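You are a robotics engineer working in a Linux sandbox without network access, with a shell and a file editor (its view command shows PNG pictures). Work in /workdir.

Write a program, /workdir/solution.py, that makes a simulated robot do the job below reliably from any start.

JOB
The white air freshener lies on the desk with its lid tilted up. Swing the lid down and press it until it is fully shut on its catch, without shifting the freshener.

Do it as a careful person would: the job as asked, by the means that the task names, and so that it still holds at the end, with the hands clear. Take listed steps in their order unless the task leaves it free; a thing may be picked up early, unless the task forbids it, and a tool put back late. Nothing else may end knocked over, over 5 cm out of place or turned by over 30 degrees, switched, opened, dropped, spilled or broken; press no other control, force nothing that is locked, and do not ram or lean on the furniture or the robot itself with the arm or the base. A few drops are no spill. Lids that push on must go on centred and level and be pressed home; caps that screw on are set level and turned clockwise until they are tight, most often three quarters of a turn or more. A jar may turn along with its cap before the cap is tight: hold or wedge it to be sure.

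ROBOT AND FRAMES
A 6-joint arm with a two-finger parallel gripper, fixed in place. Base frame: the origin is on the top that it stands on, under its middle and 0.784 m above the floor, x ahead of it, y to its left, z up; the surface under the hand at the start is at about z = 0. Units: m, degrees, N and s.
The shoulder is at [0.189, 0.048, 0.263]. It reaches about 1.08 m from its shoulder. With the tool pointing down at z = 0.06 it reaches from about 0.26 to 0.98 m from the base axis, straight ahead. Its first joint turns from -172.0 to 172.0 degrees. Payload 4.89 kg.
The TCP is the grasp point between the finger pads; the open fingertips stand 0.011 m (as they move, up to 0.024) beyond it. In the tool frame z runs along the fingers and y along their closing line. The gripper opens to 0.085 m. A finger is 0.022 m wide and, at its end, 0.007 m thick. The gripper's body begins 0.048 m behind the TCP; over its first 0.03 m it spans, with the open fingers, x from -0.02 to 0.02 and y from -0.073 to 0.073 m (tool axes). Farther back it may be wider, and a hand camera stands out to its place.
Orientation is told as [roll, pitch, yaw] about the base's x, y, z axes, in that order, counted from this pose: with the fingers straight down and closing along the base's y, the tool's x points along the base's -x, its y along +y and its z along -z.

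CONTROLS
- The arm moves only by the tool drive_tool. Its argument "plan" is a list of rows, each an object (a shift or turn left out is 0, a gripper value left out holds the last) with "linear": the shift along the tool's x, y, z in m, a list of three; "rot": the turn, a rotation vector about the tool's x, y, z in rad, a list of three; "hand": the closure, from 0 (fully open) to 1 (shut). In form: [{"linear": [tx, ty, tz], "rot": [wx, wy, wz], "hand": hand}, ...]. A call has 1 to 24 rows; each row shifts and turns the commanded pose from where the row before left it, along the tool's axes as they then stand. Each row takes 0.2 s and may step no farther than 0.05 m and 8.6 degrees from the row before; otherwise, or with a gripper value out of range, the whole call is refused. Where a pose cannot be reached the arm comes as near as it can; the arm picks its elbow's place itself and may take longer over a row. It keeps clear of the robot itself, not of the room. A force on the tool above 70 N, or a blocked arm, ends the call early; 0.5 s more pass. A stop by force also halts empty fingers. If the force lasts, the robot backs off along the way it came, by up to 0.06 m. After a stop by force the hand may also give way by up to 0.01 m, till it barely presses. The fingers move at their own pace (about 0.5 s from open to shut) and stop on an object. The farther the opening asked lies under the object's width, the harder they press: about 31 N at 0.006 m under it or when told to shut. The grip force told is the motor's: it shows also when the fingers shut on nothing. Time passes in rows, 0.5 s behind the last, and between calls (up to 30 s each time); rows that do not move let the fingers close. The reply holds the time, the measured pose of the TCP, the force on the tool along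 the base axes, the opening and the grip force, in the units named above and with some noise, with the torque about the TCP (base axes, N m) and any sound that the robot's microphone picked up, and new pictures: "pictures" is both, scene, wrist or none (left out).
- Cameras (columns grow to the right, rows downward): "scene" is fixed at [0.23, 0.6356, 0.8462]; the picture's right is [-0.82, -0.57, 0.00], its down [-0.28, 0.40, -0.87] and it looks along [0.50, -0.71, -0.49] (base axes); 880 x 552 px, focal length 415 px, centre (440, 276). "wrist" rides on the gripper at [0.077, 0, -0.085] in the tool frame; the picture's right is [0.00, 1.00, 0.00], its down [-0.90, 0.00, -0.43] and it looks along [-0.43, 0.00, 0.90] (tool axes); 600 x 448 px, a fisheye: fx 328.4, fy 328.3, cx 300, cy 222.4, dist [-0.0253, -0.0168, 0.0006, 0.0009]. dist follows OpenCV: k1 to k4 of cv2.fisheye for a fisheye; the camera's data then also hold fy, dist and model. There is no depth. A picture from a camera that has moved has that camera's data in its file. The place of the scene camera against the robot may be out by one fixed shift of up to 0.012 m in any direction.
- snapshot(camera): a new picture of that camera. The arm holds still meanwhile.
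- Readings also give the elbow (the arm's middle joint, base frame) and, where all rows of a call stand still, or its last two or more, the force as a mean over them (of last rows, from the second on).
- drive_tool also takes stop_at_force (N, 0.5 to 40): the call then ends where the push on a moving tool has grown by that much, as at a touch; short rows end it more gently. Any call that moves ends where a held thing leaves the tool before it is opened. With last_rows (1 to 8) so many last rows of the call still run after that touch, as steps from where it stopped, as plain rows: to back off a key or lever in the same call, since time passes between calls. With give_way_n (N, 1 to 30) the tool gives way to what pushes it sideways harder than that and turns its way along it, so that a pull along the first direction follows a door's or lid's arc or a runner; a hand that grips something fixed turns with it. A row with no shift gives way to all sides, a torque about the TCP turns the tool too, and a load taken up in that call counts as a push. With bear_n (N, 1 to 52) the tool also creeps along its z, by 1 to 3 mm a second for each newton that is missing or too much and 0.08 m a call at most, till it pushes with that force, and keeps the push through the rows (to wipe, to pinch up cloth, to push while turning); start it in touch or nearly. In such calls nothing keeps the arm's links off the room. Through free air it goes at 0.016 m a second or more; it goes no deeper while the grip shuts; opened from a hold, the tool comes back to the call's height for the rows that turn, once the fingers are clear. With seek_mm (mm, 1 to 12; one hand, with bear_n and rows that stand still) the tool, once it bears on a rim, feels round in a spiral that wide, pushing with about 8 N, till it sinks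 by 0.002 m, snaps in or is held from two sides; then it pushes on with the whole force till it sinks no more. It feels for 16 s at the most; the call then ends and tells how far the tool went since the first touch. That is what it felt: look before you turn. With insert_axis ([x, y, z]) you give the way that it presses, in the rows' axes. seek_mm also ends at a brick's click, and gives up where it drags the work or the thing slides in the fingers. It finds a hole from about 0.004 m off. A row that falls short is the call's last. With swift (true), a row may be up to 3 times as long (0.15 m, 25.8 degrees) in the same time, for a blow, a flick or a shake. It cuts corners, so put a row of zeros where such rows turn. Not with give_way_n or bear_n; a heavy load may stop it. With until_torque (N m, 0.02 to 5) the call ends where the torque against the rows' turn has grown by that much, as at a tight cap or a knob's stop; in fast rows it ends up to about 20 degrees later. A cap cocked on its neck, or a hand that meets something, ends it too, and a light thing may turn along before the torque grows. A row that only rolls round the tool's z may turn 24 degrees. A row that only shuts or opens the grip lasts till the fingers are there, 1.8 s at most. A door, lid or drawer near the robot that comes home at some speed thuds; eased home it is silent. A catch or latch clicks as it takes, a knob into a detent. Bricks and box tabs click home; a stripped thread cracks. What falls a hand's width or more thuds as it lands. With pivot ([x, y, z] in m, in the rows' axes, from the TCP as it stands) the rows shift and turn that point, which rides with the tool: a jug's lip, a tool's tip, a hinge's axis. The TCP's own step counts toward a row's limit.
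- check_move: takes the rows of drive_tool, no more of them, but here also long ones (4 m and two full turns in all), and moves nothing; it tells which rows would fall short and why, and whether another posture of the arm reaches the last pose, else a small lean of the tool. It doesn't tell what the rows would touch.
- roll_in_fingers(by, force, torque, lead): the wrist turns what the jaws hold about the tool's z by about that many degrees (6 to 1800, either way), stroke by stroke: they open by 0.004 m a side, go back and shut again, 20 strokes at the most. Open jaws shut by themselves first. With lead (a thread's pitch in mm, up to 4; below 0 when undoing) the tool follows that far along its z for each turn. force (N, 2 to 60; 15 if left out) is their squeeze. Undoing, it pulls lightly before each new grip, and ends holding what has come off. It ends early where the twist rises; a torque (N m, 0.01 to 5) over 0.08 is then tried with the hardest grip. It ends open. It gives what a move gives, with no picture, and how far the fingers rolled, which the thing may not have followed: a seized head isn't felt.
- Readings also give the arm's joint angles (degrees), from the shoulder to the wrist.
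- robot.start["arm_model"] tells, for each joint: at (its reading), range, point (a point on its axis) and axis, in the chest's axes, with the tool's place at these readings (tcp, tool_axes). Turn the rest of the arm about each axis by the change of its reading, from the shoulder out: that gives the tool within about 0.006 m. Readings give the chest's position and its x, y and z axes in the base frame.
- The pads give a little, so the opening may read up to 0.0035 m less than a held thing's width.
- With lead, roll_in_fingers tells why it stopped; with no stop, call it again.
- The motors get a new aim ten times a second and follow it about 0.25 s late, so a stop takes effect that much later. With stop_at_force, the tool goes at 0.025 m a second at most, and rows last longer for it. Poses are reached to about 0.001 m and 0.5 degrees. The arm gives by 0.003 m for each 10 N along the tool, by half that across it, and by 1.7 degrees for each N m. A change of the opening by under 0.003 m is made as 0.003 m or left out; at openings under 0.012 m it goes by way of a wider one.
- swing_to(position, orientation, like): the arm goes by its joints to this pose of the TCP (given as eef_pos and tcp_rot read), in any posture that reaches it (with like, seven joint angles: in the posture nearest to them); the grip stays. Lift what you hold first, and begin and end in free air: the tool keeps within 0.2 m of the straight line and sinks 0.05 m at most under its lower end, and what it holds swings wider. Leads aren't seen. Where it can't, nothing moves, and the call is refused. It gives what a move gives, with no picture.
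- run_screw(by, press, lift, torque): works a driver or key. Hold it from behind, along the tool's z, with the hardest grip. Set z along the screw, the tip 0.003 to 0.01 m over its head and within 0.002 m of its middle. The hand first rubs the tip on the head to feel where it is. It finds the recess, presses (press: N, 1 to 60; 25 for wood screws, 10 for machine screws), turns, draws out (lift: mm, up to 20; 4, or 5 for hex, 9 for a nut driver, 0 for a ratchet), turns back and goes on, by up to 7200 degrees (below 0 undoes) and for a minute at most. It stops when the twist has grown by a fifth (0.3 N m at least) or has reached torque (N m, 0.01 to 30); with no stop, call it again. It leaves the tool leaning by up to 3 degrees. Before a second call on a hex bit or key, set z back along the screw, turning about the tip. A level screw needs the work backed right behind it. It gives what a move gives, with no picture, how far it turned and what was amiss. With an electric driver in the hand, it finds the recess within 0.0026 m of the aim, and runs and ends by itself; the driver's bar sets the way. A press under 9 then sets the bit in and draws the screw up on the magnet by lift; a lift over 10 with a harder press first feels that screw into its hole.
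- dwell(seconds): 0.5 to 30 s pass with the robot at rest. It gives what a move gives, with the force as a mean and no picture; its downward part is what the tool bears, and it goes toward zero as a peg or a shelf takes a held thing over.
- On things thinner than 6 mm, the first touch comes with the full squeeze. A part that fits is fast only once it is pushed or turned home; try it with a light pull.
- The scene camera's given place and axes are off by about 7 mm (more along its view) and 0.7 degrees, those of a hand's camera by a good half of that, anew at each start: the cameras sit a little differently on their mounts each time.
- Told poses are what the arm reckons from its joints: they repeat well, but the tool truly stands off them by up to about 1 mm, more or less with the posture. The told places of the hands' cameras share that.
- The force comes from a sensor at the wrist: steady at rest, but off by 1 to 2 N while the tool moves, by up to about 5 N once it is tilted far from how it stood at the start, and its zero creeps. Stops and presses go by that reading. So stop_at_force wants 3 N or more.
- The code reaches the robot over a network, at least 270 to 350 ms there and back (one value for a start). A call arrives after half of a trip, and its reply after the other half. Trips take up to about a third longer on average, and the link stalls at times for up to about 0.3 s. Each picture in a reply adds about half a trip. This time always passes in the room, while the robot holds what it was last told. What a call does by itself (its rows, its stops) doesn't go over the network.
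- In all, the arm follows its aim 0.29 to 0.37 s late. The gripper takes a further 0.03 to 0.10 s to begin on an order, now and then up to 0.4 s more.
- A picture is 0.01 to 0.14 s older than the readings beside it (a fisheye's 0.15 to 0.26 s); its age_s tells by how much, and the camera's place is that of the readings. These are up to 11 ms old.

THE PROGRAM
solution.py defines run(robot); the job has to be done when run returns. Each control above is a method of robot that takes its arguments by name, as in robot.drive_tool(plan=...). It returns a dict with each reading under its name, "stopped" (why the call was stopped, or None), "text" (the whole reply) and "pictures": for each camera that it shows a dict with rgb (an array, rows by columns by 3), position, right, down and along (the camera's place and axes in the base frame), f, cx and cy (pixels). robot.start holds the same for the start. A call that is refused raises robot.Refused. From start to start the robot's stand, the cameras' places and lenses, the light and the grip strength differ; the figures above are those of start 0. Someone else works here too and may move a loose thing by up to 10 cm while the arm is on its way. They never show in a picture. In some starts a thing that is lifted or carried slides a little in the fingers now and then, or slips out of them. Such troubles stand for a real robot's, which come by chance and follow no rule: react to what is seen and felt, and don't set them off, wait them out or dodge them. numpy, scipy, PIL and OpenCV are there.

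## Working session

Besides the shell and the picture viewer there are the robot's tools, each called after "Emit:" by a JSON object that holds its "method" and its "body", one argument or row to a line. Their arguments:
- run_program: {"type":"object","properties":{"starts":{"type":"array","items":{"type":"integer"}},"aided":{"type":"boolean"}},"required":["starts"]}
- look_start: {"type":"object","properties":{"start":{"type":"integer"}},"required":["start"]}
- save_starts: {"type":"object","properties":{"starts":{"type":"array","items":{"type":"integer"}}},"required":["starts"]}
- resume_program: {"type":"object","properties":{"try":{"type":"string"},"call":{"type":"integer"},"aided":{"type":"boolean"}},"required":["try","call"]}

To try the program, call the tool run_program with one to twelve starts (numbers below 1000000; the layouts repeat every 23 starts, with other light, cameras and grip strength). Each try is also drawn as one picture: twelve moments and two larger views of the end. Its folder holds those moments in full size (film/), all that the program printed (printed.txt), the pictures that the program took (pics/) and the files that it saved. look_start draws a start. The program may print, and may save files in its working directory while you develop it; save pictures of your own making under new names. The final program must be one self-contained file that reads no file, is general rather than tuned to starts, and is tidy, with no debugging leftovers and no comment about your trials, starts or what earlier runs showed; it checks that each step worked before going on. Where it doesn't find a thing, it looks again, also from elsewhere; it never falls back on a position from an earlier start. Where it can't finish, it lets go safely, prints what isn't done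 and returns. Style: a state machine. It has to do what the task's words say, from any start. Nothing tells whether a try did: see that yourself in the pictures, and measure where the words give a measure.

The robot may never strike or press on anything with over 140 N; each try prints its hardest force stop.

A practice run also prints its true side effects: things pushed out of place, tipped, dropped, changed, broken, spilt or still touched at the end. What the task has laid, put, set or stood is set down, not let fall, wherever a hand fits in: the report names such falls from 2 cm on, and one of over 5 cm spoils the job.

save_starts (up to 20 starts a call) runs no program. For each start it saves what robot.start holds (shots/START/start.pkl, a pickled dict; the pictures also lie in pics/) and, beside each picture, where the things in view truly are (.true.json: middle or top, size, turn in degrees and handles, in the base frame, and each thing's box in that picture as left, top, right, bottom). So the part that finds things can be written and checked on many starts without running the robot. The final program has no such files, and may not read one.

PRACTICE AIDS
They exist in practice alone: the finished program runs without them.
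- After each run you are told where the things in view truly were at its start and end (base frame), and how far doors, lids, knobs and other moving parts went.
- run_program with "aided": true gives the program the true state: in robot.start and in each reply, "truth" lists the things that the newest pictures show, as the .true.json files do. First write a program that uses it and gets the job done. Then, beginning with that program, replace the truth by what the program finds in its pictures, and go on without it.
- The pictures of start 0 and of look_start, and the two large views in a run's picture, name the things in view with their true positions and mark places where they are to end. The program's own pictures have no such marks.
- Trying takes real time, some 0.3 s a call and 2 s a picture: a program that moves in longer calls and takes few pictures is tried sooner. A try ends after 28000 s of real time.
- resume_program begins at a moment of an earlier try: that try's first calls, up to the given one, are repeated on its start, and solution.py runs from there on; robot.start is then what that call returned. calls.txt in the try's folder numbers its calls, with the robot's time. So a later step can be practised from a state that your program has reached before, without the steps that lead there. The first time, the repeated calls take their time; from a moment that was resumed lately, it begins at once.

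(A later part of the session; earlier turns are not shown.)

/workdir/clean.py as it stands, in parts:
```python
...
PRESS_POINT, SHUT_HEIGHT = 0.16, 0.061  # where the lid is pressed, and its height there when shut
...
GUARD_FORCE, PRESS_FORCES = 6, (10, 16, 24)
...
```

Emit:
{"method": "run_program", "body": {
  "starts": [37,12,33]
}}

```text
start 37: the program ran to its end; ended at 85 s after 25 calls; force stops 0; side effects: none; picture: runs/007_start37/film.png
truly, at the start (base frame, m): air freshener lid middle [0.473, -0.03, 0.163], turned to 92.0 degrees (shut 0.0, open 92.0)
truly, at the end (base frame, m): air freshener lid middle [0.547, -0.072, 0.054], turned to -0.0 degrees (shut 0.0, open 92.0); air freshener middle [0.545, -0.07, 0.034], turned -121.0 degrees; gold candle middle [0.496, -0.217, 0.025], turned -126.0 degrees; socket switch middle [0.491, -0.416, 0.07], turned to -6.0 degrees (shut -6.0, open 6.0); gold candle middle [0.453, -0.379, 0.031], turned -115.0 degrees
truly, parts that move: air freshener lid turns from 0 (shut) to 92 (open) degrees: 92 at the start, -0 to 92 on the way, -0 at the end; air freshener lid catch slides from 0 (shut) to 4 (open) mm: -0 at the start, -0 to -0 on the way, -0 at the end; socket switch turns from -6 (shut) to 6 (open) degrees: -6 at the start, -6 to -6 on the way, -6 at the end; air freshener press arm slides from 0 (shut) to 4 (open) mm: -0 at the start, -0 to -0 on the way, -0 at the end
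  see [0.3   0.093 0.516] None off None
  see [ 0.276 -0.058  0.549] (0.9, 92.0, [0.4696, -0.0183, -30.6049]) off None
  see [ 0.512 -0.132  0.424] (0.89, 92.0, [0.4629, -0.0247, -30.1072]) off 9.3
  see [ 0.385 -0.069  0.341] (0.86, 92.0, [0.4647, -0.0243, -30.6794]) off 1.8
  see [ 0.506 -0.138  0.425] (0.94, 0.0, [0.4613, -0.0219, -30.5176]) off 4.2
  see [ 0.559 -0.167  0.224] (0.92, 0.0, [0.4599, -0.0218, -29.8587]) off 2.0
Pressed with 10 N down to 62.9 mm, with a click.
  feel 0.0754 0.0751 -0.33 True
  feel 0.0654 0.0656 0.31 True
  see [ 0.504 -0.135  0.424] (0.93, 0.0, [0.4606, -0.0218, -30.8322]) off 2.9
The lid is shut on its catch. The freshener is where it was.

start 12: the program ran to its end; ended at 87 s after 25 calls; force stops 0; side effects: none; picture: runs/007_start12/film.png
truly, at the start (base frame, m): air freshener lid middle [0.473, -0.03, 0.163], turned to 92.0 degrees (shut 0.0, open 92.0); socket switch middle [0.491, -0.416, 0.07], turned to -6.0 degrees (shut -6.0, open 6.0); toy tiger middle [0.353, -0.422, 0.017], turned 114.0 degrees; artificial flower pot middle [0.169, -0.487, 0.093], turned -149.0 degrees; gold candle middle [0.453, -0.379, 0.031], turned -115.0 degrees; gold candle middle [0.496, -0.217, 0.025], turned -126.0 degrees
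truly, at the end (base frame, m): air freshener lid middle [0.547, -0.072, 0.054], turned to -0.0 degrees (shut 0.0, open 92.0); air freshener middle [0.545, -0.07, 0.034], turned -121.0 degrees; gold candle middle [0.496, -0.217, 0.025], turned -126.0 degrees; socket switch middle [0.491, -0.416, 0.07], turned to -6.0 degrees (shut -6.0, open 6.0); gold candle middle [0.453, -0.379, 0.031], turned -115.0 degrees
truly, parts that move: air freshener lid turns from 0 (shut) to 92 (open) degrees: 92 at the start, -0 to 92 on the way, -0 at the end; socket switch turns from -6 (shut) to 6 (open) degrees: -6 at the start, -6 to -6 on the way, -6 at the end; air freshener lid catch slides from 0 (shut) to 4 (open) mm: -0 at the start, -0 to -0 on the way, -0 at the end; air freshener press arm slides from 0 (shut) to 4 (open) mm: -0 at the start, -0 to -0 on the way, -0 at the end
  see [ 0.238 -0.364  0.476] None off None
  see [ 0.276 -0.058  0.548] (0.89, 92.0, [0.4675, -0.0238, -31.2919]) off None
  see [ 0.507 -0.139  0.424] (0.88, 92.0, [0.4678, -0.0257, -30.2964]) off 2.1
  see [ 0.388 -0.07   0.34 ] (0.85, 92.0, [0.4702, -0.0259, -30.8367]) off 2.4
  see [ 0.511 -0.14   0.423] (0.93, 0.0, [0.4662, -0.0231, -30.6711]) off 5.0
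  see [ 0.565 -0.172  0.224] (0.91, 0.0, [0.4637, -0.0216, -29.5851]) off 4.6
Pressed with 10 N down to 62.9 mm, with a click.
  feel 0.0754 0.075 0.24 True
  feel 0.0654 0.0651 -0.1 True
  see [ 0.507 -0.135  0.424] (0.93, 0.0, [0.4654, -0.0228, -31.0573]) off 5.5
The lid is shut on its catch. The freshener is where it was.

start 33: the program ran to its end; ended at 80 s after 23 calls; force stops 0; side effects: none; picture: runs/007_start33/film.png
truly, at the start (base frame, m): air freshener lid middle [0.437, -0.065, 0.163], turned to 92.0 degrees (shut 0.0, open 92.0); refill can middle [0.491, -0.096, 0.03], turned -121.0 degrees
truly, at the end (base frame, m): air freshener lid middle [0.511, -0.107, 0.054], turned to -0.0 degrees (shut 0.0, open 92.0); air freshener middle [0.51, -0.106, 0.034], turned -121.0 degrees; gold candle middle [0.46, -0.253, 0.025], turned -126.0 degrees; socket switch middle [0.455, -0.451, 0.07], turned to -6.0 degrees (shut -6.0, open 6.0)
truly, parts that move: air freshener lid turns from 0 (shut) to 92 (open) degrees: 92 at the start, -0 to 92 on the way, -0 at the end; air freshener lid catch slides from 0 (shut) to 4 (open) mm: -0 at the start, -0 to -0 on the way, -0 at the end; socket switch turns from -6 (shut) to 6 (open) degrees: -6 at the start, -6 to -6 on the way, -6 at the end; air freshener press arm slides from 0 (shut) to 4 (open) mm: -0 at the start, -0 to -0 on the way, -0 at the end
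  see [0.293 0.119 0.491] (0.83, 92.0, [0.4323, -0.0527, -32.5628]) off None
  see [ 0.469 -0.167  0.424] (0.89, 92.0, [0.4292, -0.0572, -30.1873]) off 5.4
  see [ 0.351 -0.1    0.341] (0.87, 92.0, [0.4294, -0.0564, -30.6469]) off 0.8
  see [ 0.471 -0.169  0.424] (0.95, 0.0, [0.428, -0.0548, -30.6681]) off 2.2
  see [ 0.526 -0.201  0.223] (0.92, 0.0, [0.4264, -0.0549, -29.8]) off 2.3
Pressed with 10 N down to 62.7 mm, with a click.
  feel 0.0752 0.0746 -0.07 True
  feel 0.0652 0.0655 0.53 True
  see [ 0.469 -0.168  0.424] (0.94, 0.0, [0.4275, -0.0547, -30.9542]) off 3.2
The lid is shut on its catch. The freshener is where it was.
```

```bash
cd /workdir && cat clean.py && cat mkdbg.py && ls runs | tail -20
```

```text
"""Shuts the lid of the air freshener that lies open on the desk.

The wrist camera finds the freshener by matching a drawing of it. The shut fingertips then tip the
lid over from behind, follow its arc down and press its free end until the catch takes.
Lengths are in metres, angles in degrees and forces in newtons.
"""
from collections import Counter, namedtuple
from enum import Enum, auto

import cv2
import numpy as np
from scipy.optimize import minimize
from scipy.spatial.transform import Rotation

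# The freshener in its own frame: u runs from the hinge to the catch, v across, z up from the desk.
SECTIONS = [(-0.013, 0.034, 0.062), (-0.004, 0.0415, 0.068), (0.11, 0.0415, 0.068),
            (0.188, 0.037, 0.061), (0.199, 0.031, 0.055)]  # u, half width, top
AXIS_HEIGHT, RIM_HEIGHT, HINGE_HEIGHT, LID_LENGTH = 0.034, 0.04, 0.068, 0.19
MIDDLE, SPRAY_HOLE, BATTERIES = 0.093, 0.139, (0.161, 0.181)
LID_UP, LID_DOWN = 92.0, 0.0

# Pictures are compared in three channels: brightness, red against green, yellow against blue.
BRIGHTNESS, REDNESS, WARMTH = range(3)
DESK, WHITE, BLACK = (0.0, 0.06, 0.2), (1.0, 0.0, 0.0), (0.0, 0.0, 0.0)
GREEN, RED = (0.0, -0.5, 0.1), (0.0, 0.5, 0.4)
CELL = 0.002
GRID_U, GRID_V = np.arange(-18, 112) * CELL, np.arange(-32, 33) * CELL
# What tells the freshener from other things: channel, first u, last u and half width of a window.
OUTLINE = (WARMTH, -0.035, 0.221, 0.063)
CUES = {LID_UP: [OUTLINE, (REDNESS, 0.139, 0.203, 0.033)],
        LID_DOWN: [OUTLINE, (BRIGHTNESS, 0.119, 0.159, 0.021)]}
SURE_MATCH, FAIR_MATCH = 0.78, 0.65

# The hand crosses the desk on a ring close to its own base, well away from the furniture.
RING_RADIUS, RING_HEIGHT = 0.30, 0.44
LOOKOUTS = [(bearing, height) for height in (RING_HEIGHT, 0.56) for bearing in (-15, -45, 15, 45)]
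FINGERTIP = 0.024  # how far the shut fingertips stand beyond the TCP
OVERHEAD, HOVER = 0.315, 0.115  # fingertip heights: clear of the raised lid, and of the lowered one
SWING_RADIUS = 0.165
PRESS_POINT, SHUT_HEIGHT = 0.16, 0.061  # where the lid is pressed, and its height there when shut
CATCH_TRAVEL = 0.005  # how much higher it rests on a catch that has not taken
GUARD_FORCE, PRESS_FORCES = 6, (10, 16, 24)
MAX_VISITS = 6


class Place(namedtuple("Place", "x y yaw")):
    """A frame on the desk: its origin and heading in the base frame."""

    def at(self, u, v, z):
        c, s = np.cos(np.radians(self.yaw)), np.sin(np.radians(self.yaw))
        return np.stack(np.broadcast_arrays(self.x + c * u - s * v, self.y + s * u + c * v, z), -1)

    def local(self, point):
        return Place(0.0, 0.0, -self.yaw).at(point[0] - self.x, point[1] - self.y, point[2])

    def distance(self, other):
        """How far apart two places of the freshener are, at whichever end is worse."""
        ends = np.array([0.0, LID_LENGTH])
        return np.linalg.norm(self.at(ends, 0.0, 0.0) - other.at(ends, 0.0, 0.0), axis=1).max()


Sighting = namedtuple("Sighting", "score lid place")


def wrap(angle):
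    return (angle + 180) % 360 - 180


def shell(first, last):
    """Points on the skin of the shut freshener between two values of u."""
    stations, half_widths, tops = np.array(SECTIONS).T
    turn = np.linspace(0, 2 * np.pi, 24, endpoint=False)
    oval_v, oval_z = (np.sign(f(turn)) * np.abs(f(turn)) ** 0.6 for f in (np.cos, np.sin))
    points = []
    for u in [first, last, *stations[(stations > first) & (stations < last)]]:
        half_width, top = np.interp(u, stations, half_widths), np.interp(u, stations, tops)
        points += [(u, half_width * v, AXIS_HEIGHT + (top - AXIS_HEIGHT) * z) for v, z in zip(oval_v, oval_z)]
    return np.array(points)


def about_hinge(angle, reach, above):
    """The u and z of a point that turns with the lid, reach out from the hinge and above its back."""
    c, s = np.cos(np.radians(angle)), np.sin(np.radians(angle))
    return c * reach - s * above, HINGE_HEIGHT + s * reach + c * above


def solids(lid):
    """The freshener as coloured convex solids, each covering those before it."""
    first, last = SECTIONS[0][0], SECTIONS[-1][0]
    circle = [(np.cos(t), np.sin(t)) for t in np.linspace(0, 2 * np.pi, 16, endpoint=False)]
    if lid == LID_DOWN:
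        hole = [(SPRAY_HOLE + 0.008 * c, 0.008 * s, 0.065) for c, s in circle]
        return [(WHITE, shell(first, last)), (BLACK, hole)]
    tray = np.minimum(shell(first, last), [np.inf, np.inf, RIM_HEIGHT])
    can_band = [(u, 0.025 * c, 0.032 + 0.024 * abs(s)) for u in (0.004, 0.056) for c, s in circle]
    labels = [[(u + du, v, 0.033) for du in (-0.006, 0.006) for v in (-0.014, 0.023)] for u in BATTERIES]
    cover = shell(0.002, LID_LENGTH)
    reach, v, z = cover[cover[:, 2] >= RIM_HEIGHT].T
    u, z = about_hinge(lid, reach, z - HINGE_HEIGHT)
    return [(WHITE, tray), (WHITE, shell(0.194, last)), (GREEN, can_band), *[(RED, label) for label in labels],
            (WHITE, shell(first, 0.0)), (WHITE, np.column_stack([u, v, z]))]


def draw(lid, eye):
    """The freshener as seen from eye (in its own frame), laid out on the grid at the height of its rim."""
    fine = 4
    drawing = np.full((fine * len(GRID_V), fine * len(GRID_U), 3), DESK, np.float32)
    for colour, points in solids(lid):
        rays = np.array(points) - eye
        flat = eye[:2] + rays[:, :2] * (RIM_HEIGHT - eye[2]) / np.minimum(rays[:, 2:], -0.01)
        corners = fine * ((flat - (GRID_U[0], GRID_V[0])) / CELL + 0.5) - 0.5
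        cv2.fillConvexPoly(drawing, cv2.convexHull(np.rint(corners).astype(np.int32)), colour)
    drawing = cv2.resize(drawing, (len(GRID_U), len(GRID_V)), interpolation=cv2.INTER_AREA)
    return cv2.GaussianBlur(drawing, (0, 0), 0.8)


def agreement(image, drawing, cues, least_contrast=0.015):
    """For each offset of the drawing on the image, the geometric mean of the cues' correlations."""
    rows, columns = np.subtract(image.shape[:2], drawing.shape[:2]) + 1
    product = 1.0
    for channel, first, last, half_width in cues:
        left, right = np.searchsorted(GRID_U, [first, last])
        top, bottom = np.searchsorted(GRID_V, [-half_width, half_width])
        wanted = drawing[top:bottom, left:right, channel]
        wanted = wanted - wanted.mean()
        shown = np.ascontiguousarray(image[top:bottom + rows - 1, left:right + columns - 1, channel])
        mean, square = (cv2.blur(a, wanted.shape[::-1], anchor=(0, 0))[:rows, :columns] for a in (shown, shown ** 2))
        spread = np.sqrt(np.maximum(square - mean ** 2, 0) + least_contrast ** 2)
        covariance = cv2.matchTemplate(shown, wanted, cv2.TM_CCORR) / wanted.size
        product = product * np.maximum(covariance / (spread * (wanted.std() + 1e-3)), 0.01)
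    return product ** (1 / len(cues))


class View:
    """One picture of the wrist camera, in which the freshener is looked for."""

    def __init__(self, picture):
        self.camera = picture
        self.eye = np.array(picture["position"], float)
        rgb = cv2.GaussianBlur(picture["rgb"].astype(np.float32), (0, 0), 1.0)
        red, green, blue = np.moveaxis(np.log(rgb + 0.15 * rgb.mean() + 1), -1, 0)
        self.channels = np.dstack([(red + green + blue) / 3, red - green, (red + green) / 2 - blue])

    def find(self, expected=None):
        """The freshener's sighting, or None. Where it was expected, a fair match is enough."""
        found = [self.fit(lid, expected) for lid in CUES] if expected else []
        if not found or max(found).score < SURE_MATCH:
            found += [self.fit(lid, guess) for lid in CUES for guess in self.guesses(lid)]
        best = max(found)
        best = self.fit(best.lid, best.place)
        as_expected = expected and best.place.distance(expected) < 0.015
        return best if best.score >= (FAIR_MATCH if as_expected else SURE_MATCH) else None

    def guesses(self, lid, count=8, span=300):
        """The likeliest places, from sliding a plan of the freshener over the desk at every heading."""
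        steps = np.arange(-span, span + 1) * CELL
        desk = self.rectify(Place(*self.eye[:2], 0.0), steps, steps)
        plan = draw(lid, np.array([MIDDLE, 0.0, 10.0]))
        ranked = []
        for yaw in range(-180, 180, 10):
            turned = cv2.warpAffine(desk, cv2.getRotationMatrix2D((span, span), yaw, 1), desk.shape[:2])
            scores = agreement(turned, plan, CUES[lid])
            row, column = np.unravel_index(scores.argmax(), scores.shape)
            x, y, _ = Place(*self.eye[:2], yaw).at(steps[column] - GRID_U[0], steps[row] - GRID_V[0], 0.0)
            ranked.append((scores[row, column], Place(x, y, yaw)))
        return [place for _, place in sorted(ranked, reverse=True)[:count]]

    def fit(self, lid, guess):
        """The best match near a guess."""
        drawing = draw(lid, guess.local(self.eye))

        def moved(step):
            x, y, _ = guess.at(SPRAY_HOLE + step[0], step[1], 0.0)
            yaw = wrap(guess.yaw + np.degrees(step[2] / SPRAY_HOLE))
            return Place(*Place(x, y, yaw).at(-SPRAY_HOLE, 0.0, 0.0)[:2], yaw)

        def mismatch(step):
            return -agreement(self.rectify(moved(step), GRID_U, GRID_V), drawing, CUES[lid])[0, 0]

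        best = minimize(mismatch, np.zeros(3), method="Nelder-Mead",
                        options={"initial_simplex": 0.005 * np.eye(4, 3, -1), "xatol": 2e-4, "fatol": 1e-3})
        return Sighting(-best.fun, lid, moved(best.x))

    def rectify(self, place, us, vs):
        """The fisheye picture as it falls on a level grid at the height of the freshener's rim."""
        camera = self.camera
        rays = place.at(us[None, :], vs[:, None], RIM_HEIGHT) - self.eye
        x, y, z = (rays @ np.asarray(camera[axis]) for axis in ("right", "down", "along"))
        radius = np.hypot(x, y) + 1e-9
        angle = np.arctan2(radius, z)
        scale = angle * np.polyval([*camera["dist"][::-1], 1.0], angle ** 2) / radius
        columns, rows = camera["cx"] + camera["f"] * scale * x, camera["cy"] + camera["fy"] * scale * y
        return cv2.remap(self.channels, columns.astype(np.float32), rows.astype(np.float32),
                         cv2.INTER_LINEAR, borderMode=cv2.BORDER_REPLICATE)


class Blocked(Exception):
    """A move through what should have been free air did not arrive."""


class Hand:
    """Moves the fingertips, pointing straight down. A pose is their position and the hand's yaw."""

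    def __init__(self, robot):
        self.robot = robot
        self.reading = robot.start
        self.closure = 0.0
        self.base = np.add(robot.start["chest position"], robot.start["arm_model"]["point"][0])[:2]

    @property
    def tip(self):
        return np.subtract(self.reading["eef_pos"], [0, 0, FINGERTIP])

    @property
    def yaw(self):
        return self.reading["tcp_rot"][2]

    @staticmethod
    def orientation(roll_pitch_yaw):
        return Rotation.from_euler("xyz", roll_pitch_yaw, degrees=True) * Rotation.from_rotvec([0, np.pi, 0])

    def drive(self, poses, step, stop_force=None):
        """Goes through the poses in straight lines. Returns the points passed and all that was told."""
        rows, points = [], [self.tip]
        facing = self.orientation(self.reading["tcp_rot"])
        for target, yaw in poses:
            shift = target - points[-1]
            turn = (facing.inv() * self.orientation([0, 0, yaw])).as_rotvec()
            count = int(max(np.linalg.norm(shift) / step, np.linalg.norm(turn) / np.radians(6))) + 1
            for _ in range(count):
                rows.append({"linear": facing.inv().apply(shift / count).tolist(),
                             "rot": (turn / count).tolist(), "hand": self.closure})
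                facing = facing * Rotation.from_rotvec(turn / count)
                points.append(points[-1] + shift / count)
        options = {"stop_at_force": stop_force} if stop_force else {}
        told = ""
        for first in range(0, len(rows), 24):
            self.reading = self.robot.drive_tool(plan=rows[first:first + 24], **options)
            told += self.reading["text"]
            if self.reading["stopped"]:
                break
        return np.array(points), told

    def move(self, poses, guarded=False):
        """Goes through free air. If something is in the way, backs off the way it came and raises Blocked."""
        points, _ = self.drive(poses, 0.01 if guarded else 0.025, GUARD_FORCE if guarded else None)
        reason = self.reading["stopped"]
        if reason or np.linalg.norm(self.tip - points[-1]) > 0.01:
            reached = np.linalg.norm(points - self.tip, axis=1).argmin()
            self.drive([(points[max(reached - 3, 0)], self.yaw)], 0.01)
            raise Blocked(reason or "the hand fell short of its goal")

    def at_height(self, z):
        return np.array([*self.tip[:2], z]), self.yaw

    def rise(self):
        if self.tip[2] < OVERHEAD - 0.01:
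            self.move([self.at_height(OVERHEAD)])

    def bearing_of(self, point):
        x, y = point[:2] - self.base
        return np.degrees(np.arctan2(y, x))

    def go_round(self, bearing, height=RING_HEIGHT):
        """Draws in to the ring and follows it to a bearing, where the camera looks outward."""
        self.rise()
        count = int(abs(bearing - self.bearing_of(self.tip)) / 5) + 2
        bearings = np.linspace(self.bearing_of(self.tip), bearing, count)
        yaws = np.linspace(self.yaw, bearing, count)
        self.move([(Place(*self.base, b).at(RING_RADIUS, 0.0, height), yaw) for b, yaw in zip(bearings, yaws)])

    def press(self, lowest, force):
        """Presses straight down. Returns whether it met that force, and whether something clicked."""
        _, told = self.drive([self.at_height(lowest)], 0.001, force)
        return bool(self.reading["stopped"]), "click" in told

    def lift_force_at(self, z):
        """The steady upward force on the fingertips at a height."""
        self.drive([self.at_height(z)], 0.002)
        self.reading = self.robot.dwell(seconds=1.0)
        return self.reading.get("mean force", self.reading["force"])[2]


class State(Enum):
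    SEARCH = auto()
    APPROACH = auto()
    INSPECT = auto()
    SWING = auto()
    PRESS = auto()
    TEST_CATCH = auto()
    CONFIRM = auto()
    DONE = auto()
    FAILED = auto()


class Job:
    """The state machine. Each state's method does its step, checks it and returns the next state."""

    def __init__(self, robot):
        self.robot = robot
        self.hand = Hand(robot)
        self.place = None
        self.place_before_touch = None
        self.pressed_height = None
        self.presses = 0
        self.undone = "the freshener was not found"

    def run(self):
        steps = {State.SEARCH: self.search, State.APPROACH: self.approach, State.INSPECT: self.inspect,
                 State.SWING: self.swing, State.PRESS: self.press, State.TEST_CATCH: self.test_catch,
                 State.CONFIRM: self.confirm}
        state, visits = State.SEARCH, Counter()
        while state in steps and visits[state] < MAX_VISITS:
            visits[state] += 1
            try:
                state = steps[state]()
            except (Blocked, self.robot.Refused) as trouble:
                print(f"{state.name} was interrupted: {trouble}")
                state = State.SEARCH if state in (State.SEARCH, State.APPROACH) else State.INSPECT
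        if state is not State.DONE:
            self.give_up()

    def look(self, picture=None):
        """Updates the freshener's place. Returns the lid's state (None if unseen) and how far it was off."""
        picture = picture or self.robot.snapshot(camera="wrist")["pictures"]["wrist"]
        sighting = View(picture).find(self.place)
        if sighting is None:
            return None, np.inf
        offset = sighting.place.distance(self.place) if self.place else 0.0
        self.place = sighting.place
        return sighting.lid, offset

    def pose(self, u, z):
        """A pose over the freshener's midline, with the camera to one side for a clear view."""
        yaw = min((wrap(self.place.yaw + turn) for turn in (90, -90)), key=lambda y: abs(wrap(y - self.hand.yaw)))
        return self.place.at(u, 0.0, z), yaw

    def search(self):
        """Looks for the freshener from where the hand is, then from one lookout after another."""
        self.place, self.hand.closure = None, 0.0
        self.look()
        for bearing, height in LOOKOUTS:
            if self.place:
                break
            self.hand.go_round(bearing, height)
            self.look()
        return State.APPROACH if self.place else State.FAILED

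    def approach(self):
        """Goes round to face the freshener, then straight out to a point above it."""
        self.undone = "the hand could not get to the freshener"
        self.hand.go_round(self.hand.bearing_of(self.place.at(MIDDLE, 0.0, 0.0)))
        self.hand.closure = 1.0
        self.hand.move([self.pose(MIDDLE, OVERHEAD)], guarded=True)
        return State.INSPECT

    def inspect(self):
        """Looks from straight above and decides what the lid needs."""
        self.hand.rise()
        self.hand.move([self.pose(MIDDLE, OVERHEAD)], guarded=True)
        lid, offset = self.look()
        if lid is None:
            return State.SEARCH
        if offset > 0.025:
            return State.INSPECT
        if lid == LID_UP or self.place_before_touch is None:
            self.place_before_touch = self.place
        return State.SWING if lid == LID_UP else State.PRESS

    def swing(self):
        """Comes down behind the lid, tips it over and follows its arc, so that it cannot stay halfway."""
        self.undone = "the lid is still up"
        u, z = about_hinge(LID_UP, SWING_RADIUS, 0.04)
        self.hand.move([self.pose(u, OVERHEAD), self.pose(u, z)], guarded=True)
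        lid, offset = self.look()
        if lid == LID_UP and offset < 0.012:
            arc = [about_hinge(angle, SWING_RADIUS, 0.008) for angle in np.linspace(LID_UP + 3, 10, 14)]
            self.hand.move([self.pose(u, z) for u, z in arc], guarded=True)
        return State.INSPECT

    def press(self):
        """Presses the lid's free end straight down, harder at each attempt."""
        self.undone = "the lid is down, but not shut on its catch"
        self.hand.move([self.pose(PRESS_POINT, HOVER)], guarded=True)
        lid, offset = self.look()
        if lid != LID_DOWN or offset > 0.012:
            return State.INSPECT
        self.hand.move([self.pose(PRESS_POINT, SHUT_HEIGHT + 0.015)], guarded=True)
        force = PRESS_FORCES[min(self.presses, len(PRESS_FORCES) - 1)]
        self.presses += 1
        firm, clicked = self.hand.press(SHUT_HEIGHT - 0.008, force)
        self.pressed_height = self.hand.tip[2]
        print(f"Pressed with {force} N down to {1000 * self.pressed_height:.1f} mm, "
              f"{'with' if clicked else 'without'} a click.")
        if firm and (clicked or self.pressed_height < SHUT_HEIGHT + CATCH_TRAVEL / 2):
            return State.TEST_CATCH
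        return State.INSPECT

    def test_catch(self):
        """Lets go and feels just above the shut lid: one that has sprung back pushes on the fingertips."""
        free = self.hand.lift_force_at(self.pressed_height + 2.5 * CATCH_TRAVEL)
        close = self.hand.lift_force_at(self.pressed_height + 0.5 * CATCH_TRAVEL)
        return State.CONFIRM if close - free < 1.2 else State.INSPECT

    def confirm(self):
        """With the hand clear, checks that the lid is down and the freshener where it was."""
        self.undone = "the catch took, but the shut lid could not be confirmed by sight"
        self.hand.rise()
        self.hand.move([self.pose(MIDDLE, OVERHEAD)], guarded=True)
        lid, _ = self.look()
        if lid != LID_DOWN:
            return State.INSPECT
        shift = self.place.distance(self.place_before_touch)
        print("The lid is shut on its catch.", "The freshener is where it was." if shift < 0.008 else
              f"Not as asked: the freshener lies {1000 * shift:.0f} mm from where it was.")
        return State.DONE

    def give_up(self):
        try:
            self.hand.rise()
        except (Blocked, self.robot.Refused) as trouble:
            print(f"The hand could not rise clear: {trouble}")
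        print(f"Not done: {self.undone}.")


def run(robot):
    Job(robot).run()
import sys
s=open('/workdir/clean.py').read()
s+='''

_SHOTS=[]
_find=View.find
def _f(self,expected=None):
    r=_find(self,expected)
    print('  see',np.round(self.eye,3),r and (round(float(r.score),2),r.lid,np.round(r.place,4).tolist()),'off',r and expected and round(1000*r.place.distance(expected),1))
    return r
View.find=_f
_lf=Hand.lift_force_at
def _l(self,z):
    r=_lf(self,z);print('  feel',round(z,4),round(self.tip[2],4),r,'mean force' in self.reading);return r
Hand.lift_force_at=_l
'''
s+=open(sys.argv[1]).read() if len(sys.argv)>1 else ''
open('/workdir/solution.py','w').write(s)
003_start25
004_start25
005_start24
006_start0
006_start19
006_start7
007_start12
007_start33
007_start37
```

View /workdir/runs/007_start37/film.png

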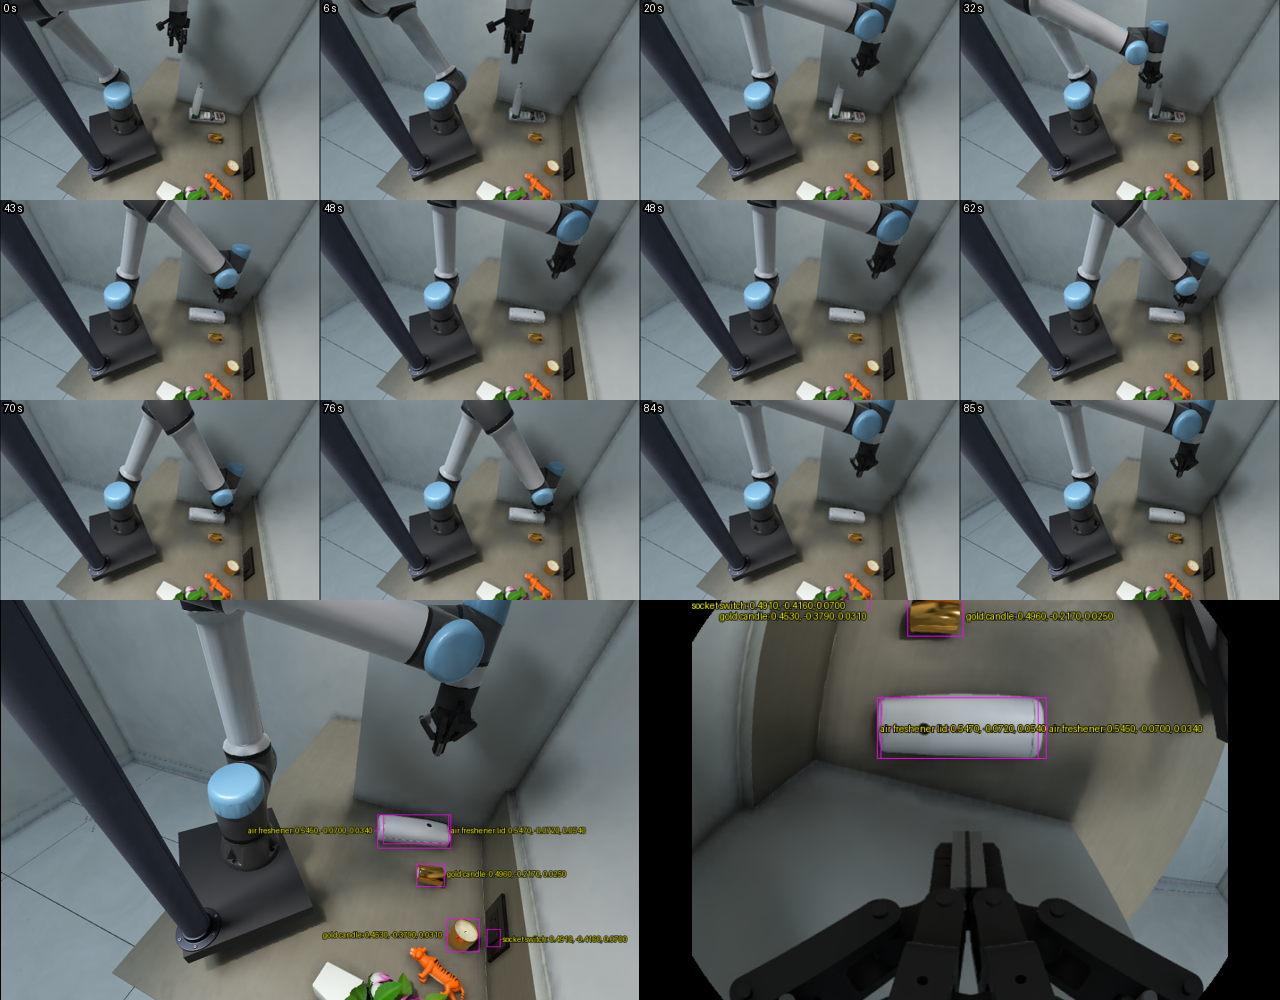

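```bash
cd /workdir && for s in 37 12 33; do cat runs/007_start$s/printed.txt; done; ls runs/007_start37; cat runs/007_start37/calls.txt | cut -c1-200
```

```text
  see [0.3   0.093 0.516] None off None
  see [ 0.276 -0.058  0.549] (0.9, 92.0, [0.4696, -0.0183, -30.6049]) off None
  see [ 0.512 -0.132  0.424] (0.89, 92.0, [0.4629, -0.0247, -30.1072]) off 9.3
  see [ 0.385 -0.069  0.341] (0.86, 92.0, [0.4647, -0.0243, -30.6794]) off 1.8
  see [ 0.506 -0.138  0.425] (0.94, 0.0, [0.4613, -0.0219, -30.5176]) off 4.2
  see [ 0.559 -0.167  0.224] (0.92, 0.0, [0.4599, -0.0218, -29.8587]) off 2.0
Pressed with 10 N down to 62.9 mm, with a click.
  feel 0.0754 0.0751 -0.33 True
  feel 0.0654 0.0656 0.31 True
  see [ 0.504 -0.135  0.424] (0.93, 0.0, [0.4606, -0.0218, -30.8322]) off 2.9
The lid is shut on its catch. The freshener is where it was.
  see [ 0.238 -0.364  0.476] None off None
  see [ 0.276 -0.058  0.548] (0.89, 92.0, [0.4675, -0.0238, -31.2919]) off None
  see [ 0.507 -0.139  0.424] (0.88, 92.0, [0.4678, -0.0257, -30.2964]) off 2.1
  see [ 0.388 -0.07   0.34 ] (0.85, 92.0, [0.4702, -0.0259, -30.8367]) off 2.4
  see [ 0.511 -0.14   0.423] (0.93, 0.0, [0.4662, -0.0231, -30.6711]) off 5.0
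  see [ 0.565 -0.172  0.224] (0.91, 0.0, [0.4637, -0.0216, -29.5851]) off 4.6
Pressed with 10 N down to 62.9 mm, with a click.
  feel 0.0754 0.075 0.24 True
  feel 0.0654 0.0651 -0.1 True
  see [ 0.507 -0.135  0.424] (0.93, 0.0, [0.4654, -0.0228, -31.0573]) off 5.5
The lid is shut on its catch. The freshener is where it was.
  see [0.293 0.119 0.491] (0.83, 92.0, [0.4323, -0.0527, -32.5628]) off None
  see [ 0.469 -0.167  0.424] (0.89, 92.0, [0.4292, -0.0572, -30.1873]) off 5.4
  see [ 0.351 -0.1    0.341] (0.87, 92.0, [0.4294, -0.0564, -30.6469]) off 0.8
  see [ 0.471 -0.169  0.424] (0.95, 0.0, [0.428, -0.0548, -30.6681]) off 2.2
  see [ 0.526 -0.201  0.223] (0.92, 0.0, [0.4264, -0.0549, -29.8]) off 2.3
Pressed with 10 N down to 62.7 mm, with a click.
  feel 0.0752 0.0746 -0.07 True
  feel 0.0652 0.0655 0.53 True
  see [ 0.469 -0.168  0.424] (0.94, 0.0, [0.4275, -0.0547, -30.9542]) off 3.2
The lid is shut on its catch. The freshener is where it was.
calls.txt
film
film.png
pics
printed.txt
solution.py
1 0.2 s snapshot
2 5.6 s drive_tool
3 6.0 s snapshot
4 10.1 s drive_tool
5 20.3 s drive_tool
6 21.4 s drive_tool
7 21.8 s snapshot
8 32.1 s drive_tool
9 32.4 s snapshot
10 42.7 s drive_tool
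11 45.5 s drive_tool
12 48.3 s drive_tool
13 51.9 s drive_tool
14 52.3 s snapshot
15 61.9 s drive_tool
16 62.3 s snapshot
17 65.1 s drive_tool
18 69.8 s drive_tool
19 72.1 s drive_tool
20 74.0 s dwell
21 75.9 s drive_tool
22 77.7 s dwell
23 80.7 s drive_tool
24 84.3 s drive_tool
25 84.7 s snapshot
```

```bash
cd /workdir && python3 - <<'E'
s=open('clean.py').read()
s=s.replace("PRESS_POINT, SHUT_HEIGHT = 0.16, 0.061 ","PRESS_POINT, SHUT_HEIGHT = 0.16, 0.062 ")
s=s.replace("GUARD_FORCE, PRESS_FORCES = 6, (10, 16, 24)","GUARD_FORCE, PRESS_FORCES, SPRING_FORCE = 6, (10, 16, 24), 1.5")
s=s.replace("close - free < 1.2","close - free < SPRING_FORCE")
open('clean.py','w').write(s)
E
python3 mkdbg.py && grep -n "SPRING_FORCE\|SHUT_HEIGHT =" solution.py
```

```text
40:PRESS_POINT, SHUT_HEIGHT = 0.16, 0.062  # where the lid is pressed, and its height there when shut
42:GUARD_FORCE, PRESS_FORCES, SPRING_FORCE = 6, (10, 16, 24), 1.5
403:        return State.CONFIRM if close - free < SPRING_FORCE else State.INSPECT
```

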